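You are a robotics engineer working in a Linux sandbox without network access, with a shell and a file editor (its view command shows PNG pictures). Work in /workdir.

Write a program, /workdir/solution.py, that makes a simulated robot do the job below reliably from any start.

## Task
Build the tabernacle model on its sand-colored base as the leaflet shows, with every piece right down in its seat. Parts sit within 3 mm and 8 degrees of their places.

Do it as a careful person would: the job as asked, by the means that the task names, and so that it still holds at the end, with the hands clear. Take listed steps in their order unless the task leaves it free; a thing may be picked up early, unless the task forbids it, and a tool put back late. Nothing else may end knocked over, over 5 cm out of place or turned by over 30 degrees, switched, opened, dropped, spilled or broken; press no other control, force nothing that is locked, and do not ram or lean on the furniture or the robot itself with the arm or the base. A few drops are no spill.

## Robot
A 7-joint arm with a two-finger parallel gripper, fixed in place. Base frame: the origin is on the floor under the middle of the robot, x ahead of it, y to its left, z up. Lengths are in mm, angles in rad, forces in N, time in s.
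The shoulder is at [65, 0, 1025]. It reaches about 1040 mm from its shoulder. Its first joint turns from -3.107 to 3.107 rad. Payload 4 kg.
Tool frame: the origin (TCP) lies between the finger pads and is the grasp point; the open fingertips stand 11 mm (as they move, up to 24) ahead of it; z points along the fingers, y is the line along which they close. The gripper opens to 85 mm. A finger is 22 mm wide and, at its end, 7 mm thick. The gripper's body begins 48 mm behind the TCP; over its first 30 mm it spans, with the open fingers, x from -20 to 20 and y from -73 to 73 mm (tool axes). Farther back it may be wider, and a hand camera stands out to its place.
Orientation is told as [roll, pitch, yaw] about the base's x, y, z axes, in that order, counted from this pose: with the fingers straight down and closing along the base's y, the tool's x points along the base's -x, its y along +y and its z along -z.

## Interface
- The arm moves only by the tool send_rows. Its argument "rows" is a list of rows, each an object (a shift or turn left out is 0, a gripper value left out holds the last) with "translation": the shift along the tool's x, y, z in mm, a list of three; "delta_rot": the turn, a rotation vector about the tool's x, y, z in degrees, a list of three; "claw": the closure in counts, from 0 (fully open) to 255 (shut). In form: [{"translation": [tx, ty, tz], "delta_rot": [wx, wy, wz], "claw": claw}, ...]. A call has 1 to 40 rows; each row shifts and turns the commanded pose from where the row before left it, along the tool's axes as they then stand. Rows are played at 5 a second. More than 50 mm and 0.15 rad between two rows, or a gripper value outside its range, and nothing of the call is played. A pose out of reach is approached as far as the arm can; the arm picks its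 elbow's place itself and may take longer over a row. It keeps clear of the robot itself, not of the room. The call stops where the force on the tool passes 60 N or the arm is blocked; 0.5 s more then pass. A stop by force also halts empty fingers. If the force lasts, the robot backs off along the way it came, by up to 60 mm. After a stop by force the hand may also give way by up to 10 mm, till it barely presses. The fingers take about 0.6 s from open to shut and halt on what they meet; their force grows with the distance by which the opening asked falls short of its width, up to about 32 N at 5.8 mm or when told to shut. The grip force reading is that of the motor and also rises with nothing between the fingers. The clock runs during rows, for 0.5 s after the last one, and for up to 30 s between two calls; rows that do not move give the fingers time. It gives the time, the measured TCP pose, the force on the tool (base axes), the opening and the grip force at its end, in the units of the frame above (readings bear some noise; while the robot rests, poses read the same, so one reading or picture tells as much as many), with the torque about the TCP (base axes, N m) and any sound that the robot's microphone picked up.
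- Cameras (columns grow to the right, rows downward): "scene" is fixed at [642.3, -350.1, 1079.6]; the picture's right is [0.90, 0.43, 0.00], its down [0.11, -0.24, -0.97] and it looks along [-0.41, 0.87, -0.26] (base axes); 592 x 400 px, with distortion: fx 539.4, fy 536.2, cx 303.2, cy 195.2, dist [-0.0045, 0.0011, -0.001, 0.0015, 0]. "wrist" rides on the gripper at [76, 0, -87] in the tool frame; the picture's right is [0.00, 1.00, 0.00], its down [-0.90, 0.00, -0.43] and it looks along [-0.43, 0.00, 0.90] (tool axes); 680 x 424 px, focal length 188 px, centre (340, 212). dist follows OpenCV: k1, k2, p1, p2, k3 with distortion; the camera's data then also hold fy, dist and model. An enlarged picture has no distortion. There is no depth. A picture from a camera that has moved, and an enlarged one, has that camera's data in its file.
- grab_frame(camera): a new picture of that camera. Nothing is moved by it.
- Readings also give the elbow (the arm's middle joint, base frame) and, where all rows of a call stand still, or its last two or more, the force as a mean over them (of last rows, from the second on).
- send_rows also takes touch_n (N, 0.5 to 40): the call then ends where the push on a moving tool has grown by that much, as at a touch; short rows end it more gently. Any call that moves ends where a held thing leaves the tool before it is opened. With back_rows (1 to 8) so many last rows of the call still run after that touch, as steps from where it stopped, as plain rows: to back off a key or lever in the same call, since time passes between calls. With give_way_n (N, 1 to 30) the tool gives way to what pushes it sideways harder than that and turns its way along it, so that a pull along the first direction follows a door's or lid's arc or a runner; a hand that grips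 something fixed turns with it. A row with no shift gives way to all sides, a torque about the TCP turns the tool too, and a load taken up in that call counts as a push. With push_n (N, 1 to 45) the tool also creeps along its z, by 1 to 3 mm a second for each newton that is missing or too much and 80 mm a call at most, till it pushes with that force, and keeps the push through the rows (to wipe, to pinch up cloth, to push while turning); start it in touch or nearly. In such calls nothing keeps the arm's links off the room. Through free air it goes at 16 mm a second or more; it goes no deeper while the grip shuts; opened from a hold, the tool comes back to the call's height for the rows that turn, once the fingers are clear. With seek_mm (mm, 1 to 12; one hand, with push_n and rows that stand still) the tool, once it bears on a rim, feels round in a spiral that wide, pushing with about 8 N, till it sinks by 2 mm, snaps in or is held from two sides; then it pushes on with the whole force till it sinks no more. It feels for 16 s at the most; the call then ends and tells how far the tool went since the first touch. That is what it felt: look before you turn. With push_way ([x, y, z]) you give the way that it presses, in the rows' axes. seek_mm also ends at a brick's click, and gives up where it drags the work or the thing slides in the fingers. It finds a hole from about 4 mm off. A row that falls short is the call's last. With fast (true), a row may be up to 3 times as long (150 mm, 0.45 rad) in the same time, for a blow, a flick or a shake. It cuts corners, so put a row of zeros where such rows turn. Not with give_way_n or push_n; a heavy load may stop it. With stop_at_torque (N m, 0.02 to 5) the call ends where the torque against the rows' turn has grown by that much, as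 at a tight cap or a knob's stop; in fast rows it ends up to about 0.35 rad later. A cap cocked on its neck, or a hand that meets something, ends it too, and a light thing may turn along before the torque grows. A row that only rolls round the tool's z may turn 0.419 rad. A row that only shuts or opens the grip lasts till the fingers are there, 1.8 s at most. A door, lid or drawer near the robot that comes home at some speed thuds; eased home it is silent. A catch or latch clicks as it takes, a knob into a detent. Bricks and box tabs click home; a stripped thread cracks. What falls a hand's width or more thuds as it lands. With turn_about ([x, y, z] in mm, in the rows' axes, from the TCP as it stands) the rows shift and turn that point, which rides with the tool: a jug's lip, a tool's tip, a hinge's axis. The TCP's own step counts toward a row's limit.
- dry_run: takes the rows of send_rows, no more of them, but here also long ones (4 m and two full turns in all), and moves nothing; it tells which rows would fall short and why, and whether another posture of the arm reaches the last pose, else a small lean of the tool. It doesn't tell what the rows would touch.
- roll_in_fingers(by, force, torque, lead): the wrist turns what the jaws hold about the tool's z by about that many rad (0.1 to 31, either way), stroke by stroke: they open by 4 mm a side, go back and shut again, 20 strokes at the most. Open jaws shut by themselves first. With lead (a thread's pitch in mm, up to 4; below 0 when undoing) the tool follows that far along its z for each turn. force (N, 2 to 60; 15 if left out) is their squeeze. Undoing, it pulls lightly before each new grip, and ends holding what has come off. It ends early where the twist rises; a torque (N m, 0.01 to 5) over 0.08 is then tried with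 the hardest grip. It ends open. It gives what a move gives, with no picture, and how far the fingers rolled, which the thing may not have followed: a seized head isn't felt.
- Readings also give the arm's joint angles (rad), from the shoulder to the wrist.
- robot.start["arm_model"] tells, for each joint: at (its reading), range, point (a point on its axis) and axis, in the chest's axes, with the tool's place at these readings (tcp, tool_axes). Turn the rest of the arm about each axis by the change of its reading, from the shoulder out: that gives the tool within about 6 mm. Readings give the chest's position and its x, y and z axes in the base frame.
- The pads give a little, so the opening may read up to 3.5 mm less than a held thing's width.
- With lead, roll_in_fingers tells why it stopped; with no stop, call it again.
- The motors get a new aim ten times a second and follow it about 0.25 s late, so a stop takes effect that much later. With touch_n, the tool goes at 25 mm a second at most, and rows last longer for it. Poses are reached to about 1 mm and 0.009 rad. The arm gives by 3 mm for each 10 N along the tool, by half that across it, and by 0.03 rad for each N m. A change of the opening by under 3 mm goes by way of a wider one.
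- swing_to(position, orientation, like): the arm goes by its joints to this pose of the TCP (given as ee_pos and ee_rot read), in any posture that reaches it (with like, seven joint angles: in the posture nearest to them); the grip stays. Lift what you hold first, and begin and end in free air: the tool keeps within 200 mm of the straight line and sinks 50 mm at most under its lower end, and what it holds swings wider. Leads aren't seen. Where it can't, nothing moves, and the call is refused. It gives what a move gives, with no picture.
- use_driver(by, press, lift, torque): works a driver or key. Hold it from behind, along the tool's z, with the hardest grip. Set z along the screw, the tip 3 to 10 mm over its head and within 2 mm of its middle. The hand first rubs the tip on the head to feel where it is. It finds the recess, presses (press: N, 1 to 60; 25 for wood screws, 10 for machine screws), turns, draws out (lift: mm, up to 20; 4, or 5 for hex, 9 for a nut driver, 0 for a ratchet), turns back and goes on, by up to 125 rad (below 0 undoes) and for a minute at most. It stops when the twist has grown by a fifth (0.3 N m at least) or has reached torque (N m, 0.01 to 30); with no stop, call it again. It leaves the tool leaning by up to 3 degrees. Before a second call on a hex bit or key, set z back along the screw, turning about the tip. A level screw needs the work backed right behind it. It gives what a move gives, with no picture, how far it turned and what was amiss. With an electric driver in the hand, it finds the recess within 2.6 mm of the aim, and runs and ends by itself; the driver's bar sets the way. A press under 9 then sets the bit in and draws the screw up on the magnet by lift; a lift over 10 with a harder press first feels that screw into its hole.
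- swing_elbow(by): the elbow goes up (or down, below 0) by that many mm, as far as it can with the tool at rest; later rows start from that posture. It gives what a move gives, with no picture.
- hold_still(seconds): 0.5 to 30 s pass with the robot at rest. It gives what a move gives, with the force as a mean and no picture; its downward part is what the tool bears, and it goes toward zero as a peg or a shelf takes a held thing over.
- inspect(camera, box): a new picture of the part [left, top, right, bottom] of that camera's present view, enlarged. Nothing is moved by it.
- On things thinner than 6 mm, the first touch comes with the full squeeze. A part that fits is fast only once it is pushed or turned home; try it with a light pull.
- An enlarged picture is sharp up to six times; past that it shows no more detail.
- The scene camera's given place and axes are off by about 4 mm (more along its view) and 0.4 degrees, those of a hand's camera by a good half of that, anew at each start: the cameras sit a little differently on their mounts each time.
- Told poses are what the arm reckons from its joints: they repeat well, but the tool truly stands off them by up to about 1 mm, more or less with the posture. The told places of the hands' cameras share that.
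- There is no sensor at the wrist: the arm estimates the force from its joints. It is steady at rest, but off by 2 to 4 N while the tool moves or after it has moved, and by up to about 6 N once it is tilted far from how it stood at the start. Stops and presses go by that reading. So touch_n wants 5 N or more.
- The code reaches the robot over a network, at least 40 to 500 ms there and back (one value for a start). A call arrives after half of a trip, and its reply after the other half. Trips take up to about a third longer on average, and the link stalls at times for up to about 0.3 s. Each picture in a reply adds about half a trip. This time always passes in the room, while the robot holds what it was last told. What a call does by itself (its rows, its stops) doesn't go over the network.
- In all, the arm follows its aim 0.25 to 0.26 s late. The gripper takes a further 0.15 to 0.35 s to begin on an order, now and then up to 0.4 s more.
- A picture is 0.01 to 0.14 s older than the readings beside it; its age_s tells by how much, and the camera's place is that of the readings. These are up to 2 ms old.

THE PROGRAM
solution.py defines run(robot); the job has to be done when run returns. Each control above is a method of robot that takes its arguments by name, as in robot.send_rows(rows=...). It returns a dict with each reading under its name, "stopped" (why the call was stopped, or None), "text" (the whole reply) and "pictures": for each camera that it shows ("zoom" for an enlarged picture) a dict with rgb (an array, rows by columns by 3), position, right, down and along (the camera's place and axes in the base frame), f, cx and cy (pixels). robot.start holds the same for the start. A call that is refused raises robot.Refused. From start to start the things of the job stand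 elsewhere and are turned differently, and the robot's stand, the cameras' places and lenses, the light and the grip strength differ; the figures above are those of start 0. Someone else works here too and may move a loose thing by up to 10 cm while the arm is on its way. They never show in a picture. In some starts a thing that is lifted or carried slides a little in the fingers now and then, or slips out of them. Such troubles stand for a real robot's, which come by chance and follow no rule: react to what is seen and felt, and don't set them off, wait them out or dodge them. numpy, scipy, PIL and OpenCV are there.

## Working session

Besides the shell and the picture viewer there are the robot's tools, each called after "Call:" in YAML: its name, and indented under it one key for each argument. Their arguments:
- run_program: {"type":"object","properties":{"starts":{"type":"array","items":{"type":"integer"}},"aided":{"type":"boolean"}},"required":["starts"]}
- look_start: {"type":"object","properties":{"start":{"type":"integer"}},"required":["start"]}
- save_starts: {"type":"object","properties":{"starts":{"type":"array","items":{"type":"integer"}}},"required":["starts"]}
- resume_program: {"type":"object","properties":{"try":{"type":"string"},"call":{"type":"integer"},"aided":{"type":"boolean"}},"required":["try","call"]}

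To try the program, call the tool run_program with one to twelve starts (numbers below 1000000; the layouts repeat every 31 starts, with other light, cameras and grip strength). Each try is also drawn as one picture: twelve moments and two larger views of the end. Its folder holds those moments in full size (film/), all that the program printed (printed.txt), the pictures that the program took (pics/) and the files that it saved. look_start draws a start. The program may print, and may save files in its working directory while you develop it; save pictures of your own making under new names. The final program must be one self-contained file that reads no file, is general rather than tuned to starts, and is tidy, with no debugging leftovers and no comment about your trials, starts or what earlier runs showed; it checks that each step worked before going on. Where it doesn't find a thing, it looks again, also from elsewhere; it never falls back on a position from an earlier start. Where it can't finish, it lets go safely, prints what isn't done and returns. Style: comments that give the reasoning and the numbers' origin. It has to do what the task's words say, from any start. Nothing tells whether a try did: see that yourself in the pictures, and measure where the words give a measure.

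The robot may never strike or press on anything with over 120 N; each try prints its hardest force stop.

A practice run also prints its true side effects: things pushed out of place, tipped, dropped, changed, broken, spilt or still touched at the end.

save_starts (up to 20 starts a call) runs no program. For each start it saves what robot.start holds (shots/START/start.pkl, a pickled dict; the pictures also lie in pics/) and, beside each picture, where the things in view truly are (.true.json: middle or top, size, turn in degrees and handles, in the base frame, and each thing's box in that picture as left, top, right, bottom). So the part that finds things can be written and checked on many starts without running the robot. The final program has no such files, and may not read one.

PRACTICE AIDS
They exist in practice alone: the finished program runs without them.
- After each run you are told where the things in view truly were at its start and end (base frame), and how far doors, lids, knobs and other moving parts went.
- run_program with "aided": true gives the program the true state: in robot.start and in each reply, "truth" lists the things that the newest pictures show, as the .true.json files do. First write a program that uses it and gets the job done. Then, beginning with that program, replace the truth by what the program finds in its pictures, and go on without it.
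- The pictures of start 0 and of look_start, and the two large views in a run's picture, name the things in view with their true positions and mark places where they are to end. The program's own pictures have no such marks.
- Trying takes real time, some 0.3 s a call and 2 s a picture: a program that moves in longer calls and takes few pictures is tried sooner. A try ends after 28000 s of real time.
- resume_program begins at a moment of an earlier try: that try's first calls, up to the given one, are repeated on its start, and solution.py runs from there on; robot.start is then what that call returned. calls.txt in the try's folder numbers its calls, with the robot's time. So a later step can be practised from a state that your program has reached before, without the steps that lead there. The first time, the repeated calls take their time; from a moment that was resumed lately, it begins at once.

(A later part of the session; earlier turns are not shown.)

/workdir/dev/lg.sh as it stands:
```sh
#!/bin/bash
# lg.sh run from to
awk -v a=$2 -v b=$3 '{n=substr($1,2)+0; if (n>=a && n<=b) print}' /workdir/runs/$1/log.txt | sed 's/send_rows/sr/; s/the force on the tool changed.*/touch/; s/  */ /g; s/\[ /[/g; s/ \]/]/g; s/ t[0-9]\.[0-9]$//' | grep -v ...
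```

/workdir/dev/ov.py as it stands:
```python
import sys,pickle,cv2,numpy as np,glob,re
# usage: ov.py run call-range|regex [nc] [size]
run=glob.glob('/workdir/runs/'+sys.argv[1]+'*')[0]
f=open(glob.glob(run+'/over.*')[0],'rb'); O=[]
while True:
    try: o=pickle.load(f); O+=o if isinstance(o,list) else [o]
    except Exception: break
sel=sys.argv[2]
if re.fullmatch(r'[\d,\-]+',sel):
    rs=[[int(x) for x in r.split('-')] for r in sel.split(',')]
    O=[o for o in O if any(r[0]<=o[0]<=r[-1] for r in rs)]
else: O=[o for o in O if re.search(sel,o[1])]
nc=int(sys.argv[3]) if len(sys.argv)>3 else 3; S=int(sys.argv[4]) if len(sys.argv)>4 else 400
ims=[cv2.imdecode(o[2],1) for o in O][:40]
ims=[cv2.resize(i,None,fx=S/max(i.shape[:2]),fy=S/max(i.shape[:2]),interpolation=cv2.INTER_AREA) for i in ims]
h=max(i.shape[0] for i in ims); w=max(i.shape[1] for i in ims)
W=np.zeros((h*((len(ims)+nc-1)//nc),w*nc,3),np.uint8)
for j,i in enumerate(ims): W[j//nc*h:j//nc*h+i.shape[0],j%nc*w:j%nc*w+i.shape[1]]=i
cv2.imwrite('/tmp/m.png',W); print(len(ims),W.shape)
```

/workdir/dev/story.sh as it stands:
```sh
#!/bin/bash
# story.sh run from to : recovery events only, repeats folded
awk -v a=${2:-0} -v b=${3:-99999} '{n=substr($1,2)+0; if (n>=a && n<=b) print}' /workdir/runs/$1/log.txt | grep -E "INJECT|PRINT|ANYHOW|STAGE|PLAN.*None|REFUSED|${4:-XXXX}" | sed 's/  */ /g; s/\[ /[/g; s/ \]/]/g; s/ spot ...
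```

Call:
run_program:
  starts: [68,77,35,49,32,34,38,40,42,43,44,45]
  aided: true

```text
start 68: the program ran to its end; ended at 2151 s after 858 calls; force stops 0; side effects: none; picture: runs/020_start68/film.png
truly, at the start (base frame, mm): tabernacle base middle [377.0, 551.0, 749.0], turned -48.0 degrees; long wall middle [150.0, 712.0, 784.0], turned -38.0 degrees; long wall middle [176.0, 746.0, 784.0], turned -38.0 degrees; long wall middle [202.0, 779.0, 784.0], turned -38.0 degrees; long wall middle [227.0, 812.0, 784.0], turned -38.0 degrees; short wall middle [125.0, 679.0, 784.0], turned -38.0 degrees; pillar middle [490.0, 359.0, 786.0], turned -53.0 degrees; pillar middle [525.0, 385.0, 786.0], turned -53.0 degrees; veil middle [73.0, 612.0, 776.0], turned -38.0 degrees; pillar middle [560.0, 412.0, 786.0], turned -53.0 degrees; pillar middle [595.0, 439.0, 786.0], turned -53.0 degrees; door screen middle [99.0, 646.0, 776.0], turned -38.0 degrees; ark chest middle [230.0, 398.0, 755.0], turned 38.0 degrees; winged ark cover middle [226.0, 518.0, 755.0], turned 126.0 degrees; incense altar middle [157.0, 493.0, 760.0], turned -60.0 degrees; bronze altar middle [355.0, 363.0, 758.0], turned 129.0 degrees
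truly, at the end (base frame, mm): tabernacle base middle [377.0, 551.0, 749.0], turned -48.0 degrees; long wall middle [340.0, 757.0, 743.0], turned 6.0 degrees; long wall middle [343.0, 659.0, 786.0], turned -49.0 degrees; long wall middle [411.0, 582.0, 786.0], turned -49.0 degrees; long wall middle [275.0, 598.0, 786.0], turned -48.0 degrees; short wall middle [278.0, 662.0, 786.0], turned -138.0 degrees; pillar middle [344.0, 631.0, 788.0], turned -27.0 degrees; pillar middle [301.0, 593.0, 788.0], turned -14.0 degrees; veil middle [324.0, 612.0, 794.0], turned -138.0 degrees; pillar middle [426.0, 539.0, 788.0], turned -42.0 degrees; pillar middle [383.0, 501.0, 788.0], turned -5.0 degrees; door screen middle [405.0, 520.0, 794.0], turned -138.0 degrees; ark chest middle [301.0, 638.0, 763.0], turned -48.0 degrees; winged ark cover middle [300.0, 638.0, 787.0], turned 132.0 degrees; incense altar middle [342.0, 591.0, 768.0], turned -49.0 degrees; bronze altar middle [467.0, 451.0, 766.0], turned 132.0 degrees
[264] door screen: the arm didn't arrive (stopped in row 4: the force on the tool changed by as much
[388] long wall: injected drop
[800] long wall: there is no way to grip it
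[826] long wall: there is no way to grip it
[854] long wall: there is no way to grip it
[854] GAVE UP long wall
seated 18 calls 858 real 2679 cpu 520

start 77: the program ran to its end; ended at 957 s after 494 calls; force stops 0; side effects: none; picture: runs/020_start77/film.png
truly, at the start (base frame, mm): tabernacle base middle [474.0, 486.0, 749.0], turned -51.0 degrees; long wall middle [198.0, 580.0, 784.0], turned -45.0 degrees; long wall middle [228.0, 610.0, 784.0], turned -45.0 degrees; long wall middle [257.0, 639.0, 784.0], turned -45.0 degrees; long wall middle [287.0, 669.0, 784.0], turned -45.0 degrees; short wall middle [168.0, 551.0, 784.0], turned -45.0 degrees; pillar middle [624.0, 313.0, 786.0], turned -53.0 degrees; pillar middle [659.0, 339.0, 786.0], turned -53.0 degrees; veil middle [108.0, 492.0, 776.0], turned -45.0 degrees; pillar middle [694.0, 366.0, 786.0], turned -53.0 degrees; pillar middle [729.0, 393.0, 786.0], turned -53.0 degrees; door screen middle [138.0, 521.0, 776.0], turned -45.0 degrees; ark chest middle [239.0, 388.0, 755.0], turned 3.0 degrees; winged ark cover middle [372.0, 408.0, 755.0], turned -133.0 degrees; incense altar middle [519.0, 144.0, 760.0], turned 140.0 degrees; bronze altar middle [490.0, 287.0, 758.0], turned -144.0 degrees
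truly, at the end (base frame, mm): tabernacle base middle [474.0, 486.0, 749.0], turned -51.0 degrees; long wall middle [446.0, 595.0, 786.0], turned -51.0 degrees; long wall middle [509.0, 516.0, 786.0], turned -51.0 degrees; long wall middle [374.0, 537.0, 786.0], turned -51.0 degrees; long wall middle [438.0, 458.0, 786.0], turned -51.0 degrees; short wall middle [381.0, 602.0, 786.0], turned -141.0 degrees; pillar middle [445.0, 568.0, 788.0], turned -78.0 degrees; pillar middle [400.0, 532.0, 788.0], turned -60.0 degrees; veil middle [423.0, 550.0, 794.0], turned -141.0 degrees; pillar middle [522.0, 472.0, 788.0], turned -51.0 degrees; pillar middle [477.0, 436.0, 788.0], turned 3.0 degrees; door screen middle [500.0, 454.0, 794.0], turned -142.0 degrees; ark chest middle [402.0, 577.0, 763.0], turned -51.0 degrees; winged ark cover middle [401.0, 577.0, 787.0], turned 129.0 degrees; incense altar middle [441.0, 527.0, 768.0], turned -141.0 degrees; bronze altar middle [558.0, 382.0, 766.0], turned -141.0 degrees
[276] bronze altar: injected drop
[346] laver basin: injected drop
seated 19 calls 494 real 1520 cpu 208

start 35: the program ran to its end; ended at 1094 s after 530 calls; force stops 0; side effects: none; picture: runs/020_start35/film.png
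truly, at the start (base frame, mm): tabernacle base middle [544.0, 23.0, 749.0], turned -90.0 degrees; long wall middle [493.0, 297.0, 784.0], turned -90.0 degrees; long wall middle [535.0, 297.0, 784.0], turned -90.0 degrees; long wall middle [577.0, 297.0, 784.0], turned -90.0 degrees; long wall middle [619.0, 297.0, 784.0], turned -90.0 degrees; short wall middle [451.0, 298.0, 784.0], turned -90.0 degrees; pillar middle [575.0, -208.0, 786.0], turned -88.0 degrees; pillar middle [619.0, -207.0, 786.0], turned -88.0 degrees; veil middle [367.0, 298.0, 776.0], turned -90.0 degrees; pillar middle [663.0, -205.0, 786.0], turned -88.0 degrees; pillar middle [707.0, -203.0, 786.0], turned -88.0 degrees; door screen middle [409.0, 298.0, 776.0], turned -90.0 degrees; ark chest middle [393.0, 80.0, 755.0], turned 32.0 degrees; winged ark cover middle [648.0, -10.0, 755.0], turned -168.0 degrees; incense altar middle [382.0, 138.0, 760.0], turned -123.0 degrees; bronze altar middle [352.0, -203.0, 758.0], turned 76.0 degrees
truly, at the end (base frame, mm): tabernacle base middle [544.0, 23.0, 749.0], turned -90.0 degrees; long wall middle [591.0, 126.0, 786.0], turned -90.0 degrees; long wall middle [591.0, 24.0, 786.0], turned -90.0 degrees; long wall middle [499.0, 127.0, 786.0], turned -90.0 degrees; long wall middle [499.0, 24.0, 786.0], turned -90.0 degrees; short wall middle [545.0, 171.0, 786.0], turned 180.0 degrees; pillar middle [574.0, 105.0, 788.0], turned -104.0 degrees; pillar middle [516.0, 106.0, 788.0], turned -82.0 degrees; veil middle [545.0, 106.0, 794.0], turned 180.0 degrees; pillar middle [573.0, -18.0, 788.0], turned 107.0 degrees; pillar middle [515.0, -18.0, 788.0], turned -43.0 degrees; door screen middle [545.0, -18.0, 794.0], turned 180.0 degrees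; ark chest middle [545.0, 139.0, 763.0], turned 90.0 degrees; winged ark cover middle [545.0, 139.0, 787.0], turned -90.0 degrees; incense altar middle [545.0, 76.0, 768.0], turned -90.0 degrees; bronze altar middle [544.0, -111.0, 766.0], turned 90.0 degrees
[185] pillar: injected drop
[370] short wall: injected drop
[466] long wall: injected drop
seated 19 calls 530 real 1619 cpu 229

start 49: the program ran to its end; ended at 1046 s after 478 calls; force stops 0; side effects: none; picture: runs/020_start49/film.png
truly, at the start (base frame, mm): tabernacle base middle [406.0, 556.0, 749.0], turned -52.0 degrees; long wall middle [179.0, 687.0, 784.0], turned -44.0 degrees; long wall middle [208.0, 717.0, 784.0], turned -44.0 degrees; long wall middle [238.0, 747.0, 784.0], turned -44.0 degrees; long wall middle [267.0, 778.0, 784.0], turned -44.0 degrees; short wall middle [150.0, 657.0, 784.0], turned -44.0 degrees; pillar middle [537.0, 317.0, 786.0], turned -43.0 degrees; pillar middle [567.0, 349.0, 786.0], turned -43.0 degrees; veil middle [92.0, 596.0, 776.0], turned -44.0 degrees; pillar middle [597.0, 382.0, 786.0], turned -43.0 degrees; pillar middle [627.0, 414.0, 786.0], turned -43.0 degrees; door screen middle [121.0, 626.0, 776.0], turned -44.0 degrees; ark chest middle [311.0, 307.0, 755.0], turned 76.0 degrees; winged ark cover middle [325.0, 451.0, 755.0], turned 69.0 degrees; incense altar middle [218.0, 587.0, 760.0], turned -7.0 degrees; bronze altar middle [387.0, 257.0, 758.0], turned 155.0 degrees
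truly, at the end (base frame, mm): tabernacle base middle [406.0, 557.0, 749.0], turned -52.0 degrees; long wall middle [378.0, 666.0, 786.0], turned -52.0 degrees; long wall middle [442.0, 586.0, 786.0], turned -52.0 degrees; long wall middle [306.0, 610.0, 786.0], turned -52.0 degrees; long wall middle [369.0, 529.0, 786.0], turned -52.0 degrees; short wall middle [314.0, 674.0, 786.0], turned -141.0 degrees; pillar middle [378.0, 639.0, 788.0], turned -14.0 degrees; pillar middle [332.0, 604.0, 788.0], turned 10.0 degrees; veil middle [355.0, 622.0, 794.0], turned -142.0 degrees; pillar middle [454.0, 542.0, 788.0], turned -42.0 degrees; pillar middle [408.0, 507.0, 788.0], turned 12.0 degrees; door screen middle [431.0, 525.0, 794.0], turned -142.0 degrees; ark chest middle [335.0, 648.0, 763.0], turned 128.0 degrees; winged ark cover middle [335.0, 648.0, 787.0], turned -51.0 degrees; incense altar middle [373.0, 598.0, 768.0], turned 38.0 degrees; bronze altar middle [488.0, 451.0, 766.0], turned 128.0 degrees
[46] ark chest: injected drop
seated 19 calls 478 real 1569 cpu 201

start 32: the program ran to its end; ended at 880 s after 451 calls; force stops 0; side effects: none; picture: runs/020_start32/film.png
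truly, at the start (base frame, mm): tabernacle base middle [443.0, 508.0, 749.0], turned -49.0 degrees; long wall middle [214.0, 654.0, 784.0], turned -46.0 degrees; long wall middle [244.0, 684.0, 784.0], turned -46.0 degrees; long wall middle [274.0, 713.0, 784.0], turned -46.0 degrees; long wall middle [304.0, 743.0, 784.0], turned -46.0 degrees; short wall middle [184.0, 625.0, 784.0], turned -46.0 degrees; pillar middle [594.0, 306.0, 786.0], turned -44.0 degrees; pillar middle [625.0, 338.0, 786.0], turned -44.0 degrees; veil middle [124.0, 566.0, 776.0], turned -46.0 degrees; pillar middle [655.0, 369.0, 786.0], turned -44.0 degrees; pillar middle [686.0, 401.0, 786.0], turned -44.0 degrees; door screen middle [154.0, 596.0, 776.0], turned -46.0 degrees; ark chest middle [257.0, 464.0, 755.0], turned -48.0 degrees; winged ark cover middle [433.0, 357.0, 755.0], turned -146.0 degrees; incense altar middle [451.0, 310.0, 760.0], turned -112.0 degrees; bronze altar middle [497.0, 198.0, 758.0], turned 21.0 degrees
truly, at the end (base frame, mm): tabernacle base middle [443.0, 508.0, 749.0], turned -49.0 degrees; long wall middle [409.0, 616.0, 786.0], turned -49.0 degrees; long wall middle [477.0, 539.0, 786.0], turned -49.0 degrees; long wall middle [340.0, 555.0, 786.0], turned 131.0 degrees; long wall middle [408.0, 478.0, 786.0], turned -49.0 degrees; short wall middle [345.0, 619.0, 786.0], turned -138.0 degrees; pillar middle [410.0, 588.0, 788.0], turned -11.0 degrees; pillar middle [367.0, 550.0, 788.0], turned -62.0 degrees; veil middle [389.0, 569.0, 794.0], turned -138.0 degrees; pillar middle [492.0, 496.0, 788.0], turned -36.0 degrees; pillar middle [449.0, 458.0, 788.0], turned 4.0 degrees; door screen middle [471.0, 478.0, 794.0], turned -138.0 degrees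; ark chest middle [366.0, 595.0, 763.0], turned -48.0 degrees; winged ark cover middle [367.0, 595.0, 787.0], turned 132.0 degrees; incense altar middle [409.0, 548.0, 768.0], turned -48.0 degrees; bronze altar middle [532.0, 408.0, 766.0], turned 42.0 degrees
[36] ark chest: it isn't where it was
seated 19 calls 451 real 1393 cpu 186

start 34: the program ran to its end; ended at 1344 s after 629 calls; force stops 0; side effects: none; picture: runs/020_start34/film.png
truly, at the start (base frame, mm): tabernacle base middle [452.0, 477.0, 749.0], turned -43.0 degrees; long wall middle [214.0, 622.0, 784.0], turned -52.0 degrees; long wall middle [247.0, 648.0, 784.0], turned -52.0 degrees; long wall middle [281.0, 673.0, 784.0], turned -52.0 degrees; long wall middle [314.0, 699.0, 784.0], turned -52.0 degrees; short wall middle [181.0, 597.0, 784.0], turned -52.0 degrees; pillar middle [588.0, 270.0, 786.0], turned -47.0 degrees; pillar middle [620.0, 300.0, 786.0], turned -47.0 degrees; veil middle [114.0, 546.0, 776.0], turned -52.0 degrees; pillar middle [652.0, 330.0, 786.0], turned -47.0 degrees; pillar middle [683.0, 360.0, 786.0], turned -47.0 degrees; door screen middle [147.0, 571.0, 776.0], turned -52.0 degrees; ark chest middle [186.0, 438.0, 755.0], turned 104.0 degrees; winged ark cover middle [278.0, 368.0, 755.0], turned -163.0 degrees; incense altar middle [493.0, 178.0, 760.0], turned 48.0 degrees; bronze altar middle [382.0, 379.0, 758.0], turned -132.0 degrees
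truly, at the end (base frame, mm): tabernacle base middle [452.0, 477.0, 749.0], turned -43.0 degrees; long wall middle [408.0, 581.0, 786.0], turned 137.0 degrees; long wall middle [482.0, 512.0, 786.0], turned -43.0 degrees; long wall middle [345.0, 513.0, 786.0], turned 137.0 degrees; long wall middle [420.0, 444.0, 786.0], turned -43.0 degrees; short wall middle [343.0, 578.0, 786.0], turned -133.0 degrees; pillar middle [411.0, 554.0, 788.0], turned -81.0 degrees; pillar middle [372.0, 511.0, 788.0], turned -43.0 degrees; veil middle [392.0, 533.0, 794.0], turned -133.0 degrees; pillar middle [501.0, 470.0, 788.0], turned -30.0 degrees; pillar middle [463.0, 428.0, 788.0], turned 10.0 degrees; door screen middle [482.0, 449.0, 794.0], turned -133.0 degrees; ark chest middle [367.0, 556.0, 763.0], turned 137.0 degrees; winged ark cover middle [367.0, 557.0, 787.0], turned 137.0 degrees; incense altar middle [413.0, 513.0, 768.0], turned 47.0 degrees; bronze altar middle [551.0, 386.0, 766.0], turned -133.0 degrees
[39] ark chest: the fingers closed to 0.0 mm instead of 22
[45] ark chest: it isn't where it was
[192] incense altar: it won't go down into its seat
[314] veil: the arm didn't arrive (stopped in row 27: the held thing left the tool; the commanded po
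[453] laver basin: injected drop
[526] long wall: injected drop
seated 19 calls 629 real 1885 cpu 279

start 38: the program ran to its end; ended at 1034 s after 536 calls; force stops 0; side effects: none; picture: runs/020_start38/film.png
truly, at the start (base frame, mm): tabernacle base middle [542.0, 499.0, 749.0], turned -42.0 degrees; long wall middle [273.0, 635.0, 784.0], turned -45.0 degrees; long wall middle [302.0, 665.0, 784.0], turned -45.0 degrees; long wall middle [332.0, 695.0, 784.0], turned -45.0 degrees; long wall middle [361.0, 725.0, 784.0], turned -45.0 degrees; short wall middle [243.0, 605.0, 784.0], turned -45.0 degrees; pillar middle [632.0, 268.0, 786.0], turned -41.0 degrees; pillar middle [661.0, 302.0, 786.0], turned -41.0 degrees; veil middle [185.0, 545.0, 776.0], turned -45.0 degrees; pillar middle [689.0, 335.0, 786.0], turned -41.0 degrees; pillar middle [718.0, 368.0, 786.0], turned -41.0 degrees; door screen middle [214.0, 575.0, 776.0], turned -45.0 degrees; ark chest middle [345.0, 331.0, 755.0], turned -162.0 degrees; winged ark cover middle [448.0, 412.0, 755.0], turned 90.0 degrees; incense altar middle [328.0, 423.0, 760.0], turned -175.0 degrees; bronze altar middle [393.0, 467.0, 758.0], turned -177.0 degrees
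truly, at the end (base frame, mm): tabernacle base middle [542.0, 499.0, 749.0], turned -42.0 degrees; long wall middle [497.0, 602.0, 786.0], turned -43.0 degrees; long wall middle [573.0, 533.0, 786.0], turned -42.0 degrees; long wall middle [435.0, 535.0, 786.0], turned 138.0 degrees; long wall middle [510.0, 465.0, 786.0], turned 138.0 degrees; short wall middle [432.0, 599.0, 786.0], turned -132.0 degrees; pillar middle [501.0, 576.0, 788.0], turned -45.0 degrees; pillar middle [462.0, 533.0, 788.0], turned -32.0 degrees; veil middle [482.0, 554.0, 794.0], turned -132.0 degrees; pillar middle [592.0, 493.0, 788.0], turned -38.0 degrees; pillar middle [552.0, 449.0, 788.0], turned -26.0 degrees; door screen middle [572.0, 471.0, 794.0], turned -133.0 degrees; ark chest middle [456.0, 577.0, 763.0], turned 138.0 degrees; winged ark cover middle [456.0, 578.0, 787.0], turned 137.0 degrees; incense altar middle [503.0, 534.0, 768.0], turned -133.0 degrees; bronze altar middle [641.0, 408.0, 766.0], turned 138.0 degrees
[82] ark cover: injected drop
[170] incense altar: injected drop
seated 19 calls 536 real 1566 cpu 221

start 40: the program ran to its end; ended at 1471 s after 605 calls; force stops 0; side effects: none; picture: runs/020_start40/film.png
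truly, at the start (base frame, mm): tabernacle base middle [396.0, 497.0, 749.0], turned -42.0 degrees; long wall middle [164.0, 632.0, 784.0], turned -44.0 degrees; long wall middle [194.0, 663.0, 784.0], turned -44.0 degrees; long wall middle [223.0, 693.0, 784.0], turned -44.0 degrees; long wall middle [252.0, 723.0, 784.0], turned -44.0 degrees; short wall middle [135.0, 602.0, 784.0], turned -44.0 degrees; pillar middle [532.0, 260.0, 786.0], turned -30.0 degrees; pillar middle [554.0, 298.0, 786.0], turned -30.0 degrees; veil middle [77.0, 542.0, 776.0], turned -44.0 degrees; pillar middle [576.0, 336.0, 786.0], turned -30.0 degrees; pillar middle [598.0, 375.0, 786.0], turned -30.0 degrees; door screen middle [106.0, 572.0, 776.0], turned -44.0 degrees; ark chest middle [178.0, 505.0, 755.0], turned 21.0 degrees; winged ark cover middle [218.0, 361.0, 755.0], turned -49.0 degrees; incense altar middle [268.0, 253.0, 760.0], turned -137.0 degrees; bronze altar middle [363.0, 295.0, 758.0], turned -40.0 degrees
truly, at the end (base frame, mm): tabernacle base middle [396.0, 497.0, 749.0], turned -42.0 degrees; long wall middle [350.0, 600.0, 786.0], turned -41.0 degrees; long wall middle [426.0, 532.0, 786.0], turned -41.0 degrees; long wall middle [289.0, 532.0, 786.0], turned 138.0 degrees; long wall middle [365.0, 464.0, 786.0], turned -42.0 degrees; short wall middle [285.0, 597.0, 786.0], turned -132.0 degrees; pillar middle [355.0, 574.0, 788.0], turned -62.0 degrees; pillar middle [316.0, 530.0, 788.0], turned -34.0 degrees; veil middle [335.0, 553.0, 794.0], turned -132.0 degrees; pillar middle [446.0, 492.0, 788.0], turned -18.0 degrees; pillar middle [407.0, 449.0, 788.0], turned -74.0 degrees; door screen middle [427.0, 471.0, 794.0], turned -132.0 degrees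; ark chest middle [310.0, 575.0, 763.0], turned -42.0 degrees; winged ark cover middle [310.0, 576.0, 787.0], turned -42.0 degrees; incense altar middle [357.0, 533.0, 768.0], turned -41.0 degrees; bronze altar middle [496.0, 408.0, 766.0], turned -41.0 degrees
[144] bread table: injected drop
[277] pillar: injected drop
[423] laver basin: injected drop
[444] laver basin: the arm didn't arrive (stopped in row 11: the arm was blocked (arm near the robot
seated 19 calls 605 real 2030 cpu 325

start 42: the program ran to its end; ended at 1126 s after 530 calls; force stops 0; side effects: none; picture: runs/020_start42/film.png
truly, at the start (base frame, mm): tabernacle base middle [376.0, 562.0, 749.0], turned -39.0 degrees; long wall middle [160.0, 709.0, 784.0], turned -51.0 degrees; long wall middle [193.0, 735.0, 784.0], turned -51.0 degrees; long wall middle [225.0, 761.0, 784.0], turned -51.0 degrees; long wall middle [258.0, 788.0, 784.0], turned -51.0 degrees; short wall middle [127.0, 682.0, 784.0], turned -51.0 degrees; pillar middle [477.0, 354.0, 786.0], turned -46.0 degrees; pillar middle [509.0, 385.0, 786.0], turned -46.0 degrees; veil middle [62.0, 630.0, 776.0], turned -51.0 degrees; pillar middle [541.0, 415.0, 786.0], turned -46.0 degrees; pillar middle [572.0, 446.0, 786.0], turned -46.0 degrees; door screen middle [94.0, 656.0, 776.0], turned -51.0 degrees; ark chest middle [186.0, 574.0, 755.0], turned -132.0 degrees; winged ark cover middle [265.0, 311.0, 755.0], turned 8.0 degrees; incense altar middle [161.0, 449.0, 760.0], turned 124.0 degrees; bronze altar middle [446.0, 227.0, 758.0], turned 62.0 degrees
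truly, at the end (base frame, mm): tabernacle base middle [376.0, 562.0, 749.0], turned -39.0 degrees; long wall middle [325.0, 663.0, 786.0], turned 141.0 degrees; long wall middle [404.0, 598.0, 786.0], turned -39.0 degrees; long wall middle [268.0, 591.0, 786.0], turned 141.0 degrees; long wall middle [347.0, 526.0, 786.0], turned -39.0 degrees; short wall middle [261.0, 655.0, 786.0], turned -130.0 degrees; pillar middle [331.0, 636.0, 788.0], turned -20.0 degrees; pillar middle [294.0, 591.0, 788.0], turned 170.0 degrees; veil middle [313.0, 613.0, 794.0], turned -129.0 degrees; pillar middle [427.0, 558.0, 788.0], turned -36.0 degrees; pillar middle [390.0, 513.0, 788.0], turned 9.0 degrees; door screen middle [408.0, 536.0, 794.0], turned -129.0 degrees; ark chest middle [286.0, 635.0, 763.0], turned 141.0 degrees; winged ark cover middle [286.0, 635.0, 787.0], turned -39.0 degrees; incense altar middle [335.0, 596.0, 768.0], turned 51.0 degrees; bronze altar middle [481.0, 477.0, 766.0], turned 51.0 degrees
[108] bread table: injected drop
[196] pillar: injected drop
[444] long wall: injected drop
seated 19 calls 530 real 1687 cpu 233

start 43: the program ran to its end; ended at 1181 s after 544 calls; force stops 0; side effects: none; picture: runs/020_start43/film.png
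truly, at the start (base frame, mm): tabernacle base middle [398.0, 368.0, 749.0], turned -45.0 degrees; long wall middle [160.0, 508.0, 784.0], turned -41.0 degrees; long wall middle [188.0, 540.0, 784.0], turned -41.0 degrees; long wall middle [215.0, 572.0, 784.0], turned -41.0 degrees; long wall middle [242.0, 604.0, 784.0], turned -41.0 degrees; short wall middle [133.0, 476.0, 784.0], turned -41.0 degrees; pillar middle [564.0, 200.0, 786.0], turned -34.0 degrees; pillar middle [588.0, 237.0, 786.0], turned -34.0 degrees; veil middle [78.0, 413.0, 776.0], turned -41.0 degrees; pillar middle [613.0, 273.0, 786.0], turned -34.0 degrees; pillar middle [637.0, 310.0, 786.0], turned -34.0 degrees; door screen middle [106.0, 444.0, 776.0], turned -41.0 degrees; ark chest middle [379.0, 210.0, 755.0], turned 31.0 degrees; winged ark cover middle [245.0, 341.0, 755.0], turned -85.0 degrees; incense altar middle [230.0, 287.0, 760.0], turned -32.0 degrees; bronze altar middle [538.0, 104.0, 758.0], turned 33.0 degrees
truly, at the end (base frame, mm): tabernacle base middle [398.0, 368.0, 749.0], turned -45.0 degrees; long wall middle [357.0, 474.0, 786.0], turned -45.0 degrees; long wall middle [430.0, 402.0, 786.0], turned -45.0 degrees; long wall middle [292.0, 409.0, 786.0], turned -45.0 degrees; long wall middle [364.0, 336.0, 786.0], turned -45.0 degrees; short wall middle [293.0, 474.0, 786.0], turned -135.0 degrees; pillar middle [360.0, 447.0, 788.0], turned -52.0 degrees; pillar middle [320.0, 406.0, 788.0], turned -39.0 degrees; veil middle [340.0, 426.0, 794.0], turned -135.0 degrees; pillar middle [447.0, 360.0, 788.0], turned -30.0 degrees; pillar middle [406.0, 319.0, 788.0], turned -74.0 degrees; door screen middle [427.0, 340.0, 794.0], turned -135.0 degrees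; ark chest middle [316.0, 451.0, 763.0], turned -45.0 degrees; winged ark cover middle [315.0, 451.0, 787.0], turned -45.0 degrees; incense altar middle [360.0, 406.0, 768.0], turned 45.0 degrees; bronze altar middle [492.0, 274.0, 766.0], turned 45.0 degrees
[124] incense altar: injected drop
[147] incense altar: the fingers closed to 0.0 mm instead of 16
[154] incense altar: it isn't where it was
[380] laver basin: injected drop
seated 19 calls 544 real 1706 cpu 235

start 44: the program ran to its end; ended at 1149 s after 576 calls; force stops 0; side effects: none; picture: runs/020_start44/film.png
truly, at the start (base frame, mm): tabernacle base middle [449.0, 443.0, 749.0], turned -38.0 degrees; long wall middle [211.0, 584.0, 784.0], turned -45.0 degrees; long wall middle [241.0, 614.0, 784.0], turned -45.0 degrees; long wall middle [270.0, 644.0, 784.0], turned -45.0 degrees; long wall middle [300.0, 673.0, 784.0], turned -45.0 degrees; short wall middle [181.0, 555.0, 784.0], turned -45.0 degrees; pillar middle [573.0, 198.0, 786.0], turned -45.0 degrees; pillar middle [604.0, 229.0, 786.0], turned -45.0 degrees; veil middle [122.0, 495.0, 776.0], turned -45.0 degrees; pillar middle [635.0, 260.0, 786.0], turned -45.0 degrees; pillar middle [667.0, 290.0, 786.0], turned -45.0 degrees; door screen middle [152.0, 525.0, 776.0], turned -45.0 degrees; ark chest middle [177.0, 399.0, 755.0], turned 116.0 degrees; winged ark cover middle [82.0, 443.0, 755.0], turned -129.0 degrees; incense altar middle [410.0, 313.0, 760.0], turned -118.0 degrees; bronze altar middle [454.0, 257.0, 758.0], turned 48.0 degrees
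truly, at the end (base frame, mm): tabernacle base middle [449.0, 443.0, 749.0], turned -38.0 degrees; long wall middle [396.0, 543.0, 786.0], turned -38.0 degrees; long wall middle [459.0, 552.0, 753.0], turned -37.0 degrees; long wall middle [477.0, 481.0, 786.0], turned -37.0 degrees; long wall middle [340.0, 470.0, 786.0], turned 142.0 degrees; short wall middle [332.0, 534.0, 786.0], turned -128.0 degrees; pillar middle [402.0, 517.0, 788.0], turned -67.0 degrees; pillar middle [367.0, 471.0, 788.0], turned -31.0 degrees; veil middle [385.0, 494.0, 794.0], turned -128.0 degrees; pillar middle [500.0, 442.0, 788.0], turned -23.0 degrees; pillar middle [464.0, 396.0, 788.0], turned -95.0 degrees; door screen middle [482.0, 419.0, 794.0], turned -128.0 degrees; ark chest middle [358.0, 514.0, 763.0], turned 142.0 degrees; winged ark cover middle [358.0, 514.0, 787.0], turned 142.0 degrees; incense altar middle [408.0, 475.0, 768.0], turned -37.0 degrees; bronze altar middle [555.0, 362.0, 766.0], turned 52.0 degrees
[191] pillar: injected drop
[230] pillar: it isn't where it was
[340] laver foot: injected drop
[447] long wall: injected drop
[504] long wall: there is no way to grip it
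[539] long wall: there is no way to grip it
[572] long wall: there is no way to grip it
[572] GAVE UP long wall
seated 18 calls 576 real 1704 cpu 261

start 45: the program ran to its end; ended at 1614 s after 648 calls; force stops 0; side effects: none; picture: runs/020_start45/film.png
truly, at the start (base frame, mm): tabernacle base middle [437.0, 426.0, 749.0], turned -52.0 degrees; long wall middle [242.0, 608.0, 784.0], turned -50.0 degrees; long wall middle [274.0, 635.0, 784.0], turned -50.0 degrees; long wall middle [306.0, 662.0, 784.0], turned -50.0 degrees; long wall middle [338.0, 689.0, 784.0], turned -50.0 degrees; short wall middle [210.0, 581.0, 784.0], turned -50.0 degrees; pillar middle [627.0, 290.0, 786.0], turned -61.0 degrees; pillar middle [666.0, 311.0, 786.0], turned -61.0 degrees; veil middle [146.0, 526.0, 776.0], turned -50.0 degrees; pillar middle [704.0, 332.0, 786.0], turned -61.0 degrees; pillar middle [742.0, 354.0, 786.0], turned -61.0 degrees; door screen middle [178.0, 553.0, 776.0], turned -50.0 degrees; ark chest middle [286.0, 356.0, 755.0], turned 57.0 degrees; winged ark cover middle [358.0, 227.0, 755.0], turned -148.0 degrees; incense altar middle [111.0, 487.0, 760.0], turned -174.0 degrees; bronze altar middle [483.0, 142.0, 758.0], turned 109.0 degrees
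truly, at the end (base frame, mm): tabernacle base middle [437.0, 426.0, 749.0], turned -52.0 degrees; long wall middle [409.0, 535.0, 786.0], turned 128.0 degrees; long wall middle [473.0, 455.0, 786.0], turned -52.0 degrees; long wall middle [338.0, 478.0, 786.0], turned -52.0 degrees; long wall middle [401.0, 398.0, 786.0], turned -52.0 degrees; short wall middle [345.0, 543.0, 786.0], turned -142.0 degrees; pillar middle [409.0, 508.0, 788.0], turned -29.0 degrees; pillar middle [364.0, 472.0, 788.0], turned -37.0 degrees; veil middle [386.0, 490.0, 794.0], turned -142.0 degrees; pillar middle [485.0, 412.0, 788.0], turned -54.0 degrees; pillar middle [440.0, 376.0, 788.0], turned -23.0 degrees; door screen middle [462.0, 393.0, 794.0], turned -142.0 degrees; ark chest middle [366.0, 517.0, 763.0], turned -52.0 degrees; winged ark cover middle [365.0, 518.0, 787.0], turned 128.0 degrees; incense altar middle [404.0, 468.0, 768.0], turned 128.0 degrees; bronze altar middle [520.0, 320.0, 766.0], turned 128.0 degrees
[355] long wall: injected drop
[398] long wall: it isn't where it was
[432] long wall: it isn't where it was
seated 19 calls 648 real 2216 cpu 367
```

```bash
cd /workdir/dev; ./story.sh 020_start68 380 900 | head -60; echo; ./story.sh 020_start44 440 600
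```

```text
[384] INJECT long wall 17 24
[406] ANYHOW long wall 0.32 mid [216.65 820.37 830.9] up [-0.14 -0.36 0.9]
[413] ANYHOW long wall 0.44 mid [354.01 760.1 743.2] up [-0. 1. 0.]
[420] ANYHOW long wall 0.48 mid [352.64 759.93 743.1] up [0. -1. 0.]
[779] PLAN long wall None t0.0
[779] PLAN long wall None t1.1
[779] PLAN long wall None t0.0
[800] PRINT long wall: there is no way to grip it
[826] PRINT long wall: there is no way to grip it
[854] PRINT long wall: there is no way to grip it
[854] PRINT GAVE UP long wall

[442] INJECT long wall 28 36
[463] ANYHOW long wall 0.60 mid [459.06 550.95 752.4] up [0.01 0.97 0.2]
[463] PLAN long wall None t0.0
[463] PLAN long wall None t0.8
[463] PLAN long wall None t0.0
[504] PRINT long wall: there is no way to grip it
[525] ANYHOW long wall 0.32 mid [460.17 542.54 782.7] up [0.76 -0.65 -0.0]
[532] ANYHOW long wall 0.42 mid [462.34 533.41 757.7] up [-0.03 0.98 -0.1]
[539] PRINT long wall: there is no way to grip it
[572] PRINT long wall: there is no way to grip it
[572] PRINT GAVE UP long wall
```

```bash
cd /workdir/dev; ./lg.sh 020_start68 250 272; echo; ./lg.sh 020_start34 160 196
```

```text
[250] sr 3 {} [323.0, 612.0, 828.5] F [-0.9, -0.7, 1.3] w 20.3 q357 [0.3, -0.3, -0.3] 
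[251] sr 10 {} [323.7, 611.4, 883.9] F [-0.8, -1.1, 1.9] w 20.3 q357 [0.3, -0.3, -0.3] 
[252] base 0.77 609 [-0.12 0.56 -1.11 0.02 -0.04 0.06]
[252] misfit [0.2 -0.06 0.45] [0.08 -0.14 -0.06]
[252] CHECK veil True 0.75 170
[252] misfit [328.83 -18.13 0.32] [-144.07 295.56 -18.13]
[252] PLAN door screen cost 2.6 w13 tilt 0 slide 0 lean 0.0/0.0 t0.1 rt740 [101.09 646.41 745.68]
[253] sr 21 {} [100.2, 646.2, 867.6] F [-2.6, -0.1, 0.6] w 25.3 q357 [-0.0, 0.0, 1.0] 
[254] match door screen 0.82 [99.48 645.66 745.34 0.11 -0.06 -37.84] moved [-1.61 -0.76]
[255] sr 2 {} [98.9, 645.7, 859.9] F [-1.5, -1.8, 1.7] w 25.3 q357 [-0.0, 0.0, 1.0] 
[256] sr 13 {'touch_n': 7} [99.2, 646.2, 812.6] F [-0.9, 0.1, 1.9] w 25.3 q357 [-0.0, 0.0, 1.0] 
[257] sr 3 {} [99.2, 646.2, 812.8] F [-0.9, 0.2, 2.1] w 12.7 q357 [-0.0, 0.0, 1.0] 
[258] sr 4 {'touch_n': 20} [99.5, 646.1, 827.0] F [-1.4, 0.0, -0.2] w 12.7 q357 [-0.0, 0.0, 1.0] 
[258] TRUE door screen [99. 645. 790.] -38.0 tilt 0
[258] ROUTE 47 h [30 30 30 14 14 14 14 14 18 32 32 66] end 80
[259] sr 40 {} [396.9, 439.1, 839.0] F [-2.3, -1.0, 0.9] w 12.7 q357 [0.4, -0.3, 0.1] 
[259] TRUE door screen [397. 438. 802.] -138.0 tilt 1
[260] sr 11 {} [412.6, 511.1, 887.5] F [-1.5, -0.8, 0.3] w 12.7 q357 [0.4, -0.3, -0.1] 
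[260] TRUE door screen [413. 511. 851.] -139.0 tilt 1
[262] held door screen 0.73 480 dfoot [-0.03 -0.04 1.74] drot [-0.21 -0.03 0.27] nv 2
[262] base 0.83 562 [0.19 0.26 -0.97 0.06 -0.06 0.03]
[263] sr 4 {} [407.5, 519.5, 887.8] F [-0.6, -1.2, -0.2] w 12.7 q357 [0.4, -0.4, -0.1] 
[263] TRUE door screen [408. 519. 851.] -139.0 tilt 1
[264] sr 11 {'touch_n': 7} [408.0, 519.8, 882.6] F [-0.1, -0.1, 1.8] w 12.7 q357 [0.4, -0.4, -0.1] stopped in row 4: touch
[264] TRUE door screen [408. 520. 846.] -139.0 tilt 1
[264] PRINT door screen: the arm didn't arrive (stopped in row 4: touch
[265] sr 4 {} [407.5, 519.9, 896.6] F [0.4, -0.6, 0.3] w 12.7 q357 [0.4, -0.3, -0.1] 
[265] TRUE door screen [407. 519. 860.] -139.0 tilt 1
[265] ROUTE 18 h [102 102 97 83 69 55 41 32 32 32 32 32 32 32 18 14 14 14] end 14
[266] sr 22 {} [308.5, 435.7, 822.5] F [-0.6, -0.9, 0.8] w 12.7 q357 [0.4, -0.3, 0.0] 
[266] TRUE door screen [308. 435. 786.] -135.0 tilt 1
[268] held door screen 0.79 495 dfoot [0.03 0.12 0.02] drot [-0.18 0.02 0.1] nv 2
[269] sr 2 {} [308.0, 436.2, 823.3] F [-1.4, -0.7, -0.5] w 12.7 q357 [0.4, -0.3, 0.0] 
[270] sr 12 {'touch_n': 7} [309.3, 435.4, 806.7] F [-1.0, -1.2, 3.1] w 12.7 q357 [0.4, -0.4, 0.0] stopped in row 10: touch
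[270] TRUE door screen [309. 435. 770.] -135.0 tilt 0
[271] sr 3 {} [309.4, 435.4, 806.7] F [-1.0, -1.0, 2.4] w 20.3 q357 [0.4, -0.4, 0.0] 
[272] sr 10 {} [308.7, 435.7, 861.8] F [-1.5, -0.8, 0.3] w 20.3 q357 [0.4, -0.3, 0.0] 

[161] held incense altar 0.37 287 dfoot [0.02 0.12 0.01] drot [-0. 0.01 -0.03] nv 2
[161] held incense altar 0.50 169 dfoot [-1.54 0.02 -10.88] drot [-0.02 -0.94 0.01] nv 1
[161] base 0.89 262 [0.06 -0.09 -0.71 -0.02 -0.02 0.02]
[162] sr 3 {} [413.1, 512.4, 813.5] F [-0.3, 1.5, 0.6] w 16.0 q357 [0.1, -0.1, 1.5] 
[163] sr 11 {'touch_n': 7} [413.3, 512.4, 810.4] F [0.0, 1.4, 0.2] w 16.0 q357 [0.1, -0.1, 1.5] stopped in row 6: touch
[165] held incense altar 0.40 286 dfoot [0.01 -0.05 0.06] drot [0.02 -0. 0.01] nv 2
[165] held incense altar 0.47 168 dfoot [-0.79 0.09 -10.92] drot [-0.04 0. 0.02] nv 1
[165] base 0.89 256 [0.06 0.09 -0.67 -0.01 -0.02 -0.]
[165] misfit [0.19 10.26 0.16] [-0.02 -0.19 10.26]
[166] sr 25 {} [412.8, 513.1, 810.4] F [-0.5, 0.8, 4.0] w 16.0 q357 [0.0, -0.1, 1.5] 
[166] WIGGLE
[167] sr 9 {'touch_n': 7} [412.1, 513.4, 810.2] F [-0.9, 1.3, 0.9] w 16.0 q357 [0.0, -0.1, 1.5] stopped in row 4: touch
[169] held incense altar 0.41 287 dfoot [-0.05 0.02 -0.02] drot [0.01 -0.04 -0.01] nv 2
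[169] held incense altar 0.48 168 dfoot [-0.44 0.05 -11.16] drot [-0.03 0.61 -0.] nv 1
[169] base 0.89 254 [-0.19 -0.02 -0.7 -0.01 0.01 -0.]
[169] misfit [1.64 10.22 0.45] [-1.66 -0.23 10.22]
[170] sr 5 {} [412.9, 512.5, 814.5] F [-0.2, 1.5, -0.1] w 16.0 q357 [0.0, -0.0, 1.5] 
[172] held incense altar 0.39 287 dfoot [0.02 0.04 0.03] drot [-0. 0. -0.01] nv 2
[172] held incense altar 0.47 166 dfoot [-0.62 0.18 -11.33] drot [-0.03 0.1 0.01] nv 1
[172] base 0.89 262 [0.09 0.01 -0.67 -0.03 0.01 0.01]
[173] sr 3 {} [412.9, 512.4, 813.6] F [-0.7, 1.6, 0.1] w 16.0 q357 [0.0, -0.0, 1.5] 
[174] sr 11 {'touch_n': 7} [413.9, 512.9, 810.2] F [-1.2, 1.6, 1.0] w 16.0 q357 [0.0, -0.0, 1.5] stopped in row 6: touch
[176] held incense altar 0.39 288 dfoot [0.01 -0.04 0.01] drot [-0.02 -0. 0.] nv 2
[176] held incense altar 0.48 168 dfoot [-0.34 -0.09 -11.1] drot [-0.02 0.91 0.] nv 1
[176] base 0.89 259 [0.14 0.32 -0.61 -0.02 -0. 0.01]
[176] misfit [0.47 10.19 0.17] [0.13 0.44 10.19]
[177] sr 25 {} [413.2, 513.4, 810.3] F [-0.4, 1.4, 3.9] w 16.0 q357 [0.0, -0.0, 1.4] 
[177] WIGGLE
[178] sr 9 {'touch_n': 7} [412.9, 513.5, 810.3] F [-0.2, 1.7, 0.8] w 16.0 q357 [0.0, -0.0, 1.4] stopped in row 4: touch
[180] held incense altar 0.40 286 dfoot [0.04 -0.02 -0.01] drot [0.01 0.03 0.02] nv 2
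[180] held incense altar 0.46 167 dfoot [-0.48 0.03 -11.15] drot [0.01 0.59 0.] nv 1
[180] base 0.90 257 [-0.04 -0.07 -0.93 -0.01 -0.01 -0.01]
[180] misfit [0.92 10.16 0.18] [-0.82 0.42 10.16]
[181] sr 5 {} [413.0, 513.4, 814.7] F [-0.1, 1.3, -0.3] w 16.0 q357 [0.0, -0.0, 1.4] 
[183] held incense altar 0.38 287 dfoot [-0. 0.04 -0.05] drot [-0.02 -0. -0.01] nv 2
[183] held incense altar 0.49 172 dfoot [-1.16 -0.09 -11.02] drot [-0. -0.43 0.] nv 1
[183] base 0.88 265 [-0.14 -0.01 -0.79 -0.02 -0.01 -0.]
[184] sr 3 {} [413.6, 512.5, 813.6] F [-0.3, 1.1, 0.1] w 16.0 q357 [0.0, -0.0, 1.4] 
[185] sr 11 {'touch_n': 7} [413.7, 512.9, 810.4] F [0.0, 1.2, 0.9] w 16.0 q357 [0.0, -0.0, 1.4] stopped in row 5: touch
[187] held incense altar 0.39 287 dfoot [0. 0.01 -0.] drot [-0.01 -0. 0.02] nv 2
[187] held incense altar 0.47 170 dfoot [-0.58 -0.02 -11.1] drot [-0.04 0.33 0.02] nv 1
[187] base 0.89 256 [0.24 -0.17 -0.72 -0.02 -0.02 0.01]
[187] misfit [0.2 10.29 0.22] [-0.02 0.18 10.29]
[188] sr 25 {} [413.5, 512.6, 810.2] F [-0.6, 0.3, 3.8] w 16.0 q357 [0.0, -0.0, 1.4] 
[188] WIGGLE
[189] sr 9 {'touch_n': 7} [413.5, 512.5, 810.3] F [-0.8, 0.1, 1.1] w 16.0 q357 [0.0, -0.0, 1.4] stopped in row 4: touch
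[191] held incense altar 0.41 286 dfoot [-0. -0. 0.01] drot [0. -0. 0.01] nv 2
[191] held incense altar 0.47 172 dfoot [-3.23 -0.07 -10.65] drot [-0. -4.12 0.02] nv 1
[191] base 0.90 257 [-0.2 0.16 -0.75 -0.03 -0.01 -0.]
[191] misfit [0.41 10.22 0.22] [0.32 -0.27 10.22]
[192] sr 5 {} [413.2, 512.5, 814.5] F [-0.8, 0.4, -0.1] w 16.0 q357 [0.0, -0.0, 1.4] 
[192] PRINT incense altar: it won't go down into its seat
[193] sr 4 {} [413.5, 512.4, 829.4] F [-1.1, 0.6, 0.1] w 16.0 q357 [0.0, -0.0, 1.4] 
[193] TRUE incense altar [424. 502. 798.] 137.0 tilt 7
[193] ROUTE 18 h [32 32 32 32 32 32 32 32 32 32 18 14 14 14 14 14 14 14] end 14
[194] sr 22 {} [260.8, 446.7, 806.4] F [-0.3, 2.3, 0.3] w 16.0 q357 [0.0, -0.0, 1.2] 
[194] TRUE incense altar [271. 436. 776.] 135.0 tilt 5
[196] held incense altar 0.58 344 dfoot [-2.98 0.44 0.5] drot [0.04 -4.04 -0.] nv 2
```

```bash
cd /workdir/dev; ./lg.sh 020_start34 150 161; ./lg.sh 020_start34 196 212; python3 ov.py 020_start34 150-166,196 5 300
```

```text
[150] sr 13 {'touch_n': 7} [495.0, 178.2, 781.1] F [-1.4, 1.8, 0.3] w 28.5 q357 [0.4, -0.4, 0.8] 
[151] sr 4 {} [493.4, 178.9, 780.4] F [-1.3, 1.1, 0.3] w 28.5 q357 [0.4, -0.4, 0.8] 
[152] sr 3 {} [493.5, 178.9, 780.3] F [-1.1, 1.1, 0.2] w 16.0 q357 [0.4, -0.4, 0.8] 
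[153] sr 4 {'touch_n': 20} [493.5, 179.2, 794.8] F [-0.3, 2.4, -0.1] w 16.0 q357 [0.4, -0.4, 0.8] 
[153] TRUE incense altar [493. 179. 775.] 48.0 tilt 0
[153] ROUTE 39 h [14 14 14 14 14 14 14 23 32 32 51 37 32] end 32
[154] sr 40 {} [413.2, 512.2, 810.2] F [-0.7, 1.3, 0.7] w 16.0 q357 [0.1, -0.1, 1.5] 
[154] TRUE incense altar [424. 502. 779.] 137.0 tilt 7
[155] sr 3 {} [412.8, 512.2, 810.3] F [-0.6, 1.4, 0.5] w 16.0 q357 [0.1, -0.1, 1.5] 
[157] held incense altar 0.39 287 dfoot [0.06 0.26 12.6] drot [-0. -0.01 -0.01] nv 2
[157] held incense altar 0.47 169 dfoot [-0.01 -0.11 -2.53] drot [-0.01 0.01 -0.02] nv 1
[157] base 0.90 266 [-0.06 0.02 -0.82 -0.04 0. -0.01]
[158] sr 2 {} [413.3, 513.4, 815.0] F [-0.2, 1.3, 0.1] w 16.0 q357 [0.1, -0.1, 1.5] 
[158] TRUE incense altar [424. 504. 783.] 137.0 tilt 7
[159] sr 4 {'touch_n': 7} [414.1, 512.7, 814.9] F [0.1, 1.2, 0.1] w 16.0 q357 [0.1, -0.1, 1.5] 
[161] held incense altar 0.37 287 dfoot [0.02 0.12 0.01] drot [-0. 0.01 -0.03] nv 2
[161] held incense altar 0.50 169 dfoot [-1.54 0.02 -10.88] drot [-0.02 -0.94 0.01] nv 1
[161] base 0.89 262 [0.06 -0.09 -0.71 -0.02 -0.02 0.02]
[196] held incense altar 0.58 344 dfoot [-2.98 0.44 0.5] drot [0.04 -4.04 -0.] nv 2
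[197] sr 3 {} [260.0, 445.3, 806.8] F [0.0, 2.2, 0.4] w 16.0 q357 [-0.0, -0.1, 1.3] 
[197] TRUE incense altar [269. 436. 775.] 135.0 tilt 1
[198] sr 12 {'touch_n': 7} [260.2, 446.5, 791.7] F [0.2, 2.0, 4.8] w 16.0 q357 [-0.0, -0.1, 1.3] 
[198] TRUE incense altar [269. 438. 760.] 135.0 tilt 1
[199] sr 3 {} [260.5, 446.7, 789.8] F [-0.1, 1.8, 1.1] w 22.7 q357 [-0.0, -0.1, 1.3] 
[200] sr 10 {} [261.2, 446.4, 845.0] F [-0.4, 1.8, 0.3] w 22.7 q357 [-0.0, -0.1, 1.3] 
[201] sr 3 {} [261.2, 446.3, 844.9] F [-0.5, 1.9, 0.3] w 30.1 q357 [-0.0, -0.1, 1.3] 
[202] sr 7 {} [260.7, 446.2, 880.8] F [-1.0, 2.2, 0.4] w 30.1 q357 [-0.0, -0.1, 1.3] 
[203] sr 15 {} [430.2, 449.4, 1048.2] F [-0.5, 1.8, 0.2] w 85.1 q357 [0.4, -0.2, 0.1] 
[204] base 0.76 933 [0.28 -0.24 -0.29 -0.22 0.03 -0.01]
[204] misfit [167.07 -8.5 0.] [-67.02 -153.04 -8.5]
[204] PLAN incense altar cost 0.9 w16 tilt 0 slide 0 lean 0.0/0.0 t0.0 rt605 [260.69 446.64 739.4]
[205] sr 13 {} [261.4, 446.6, 835.9] F [-1.1, 1.1, -0.1] w 28.5 q357 [0.4, -0.3, -0.1] 
[206] match incense altar 0.90 [270.14 437.18 739.37 -0.08 -0.35 -134.54] moved [9.45 -9.47]
[207] sr 2 {} [269.9, 437.9, 827.2] F [-1.2, 0.9, -0.1] w 28.5 q357 [0.3, -0.3, -0.1] 
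[208] sr 13 {'touch_n': 7} [269.7, 437.8, 780.7] F [-0.4, 1.5, -0.7] w 28.5 q357 [0.3, -0.3, -0.1] 
[209] sr 3 {} [269.8, 437.8, 780.8] F [-0.4, 1.4, -0.8] w 16.0 q357 [0.3, -0.3, -0.1] 
[210] sr 4 {'touch_n': 20} [269.3, 438.3, 794.5] F [0.2, 1.8, -0.8] w 16.0 q357 [0.3, -0.3, -0.1] 
[210] ROUTE 18 h [14 14 14 14 14 14 14 18 32 32 32 32 32 32 32 32 32 32] end 32
[211] sr 22 {} [415.2, 512.8, 813.2] F [-0.9, 2.1, 0.4] w 16.0 q357 [0.7, -0.6, -1.3] 
[211] TRUE incense altar [414. 513. 793.] 47.0 tilt 0
12 (900, 1500, 3)
```

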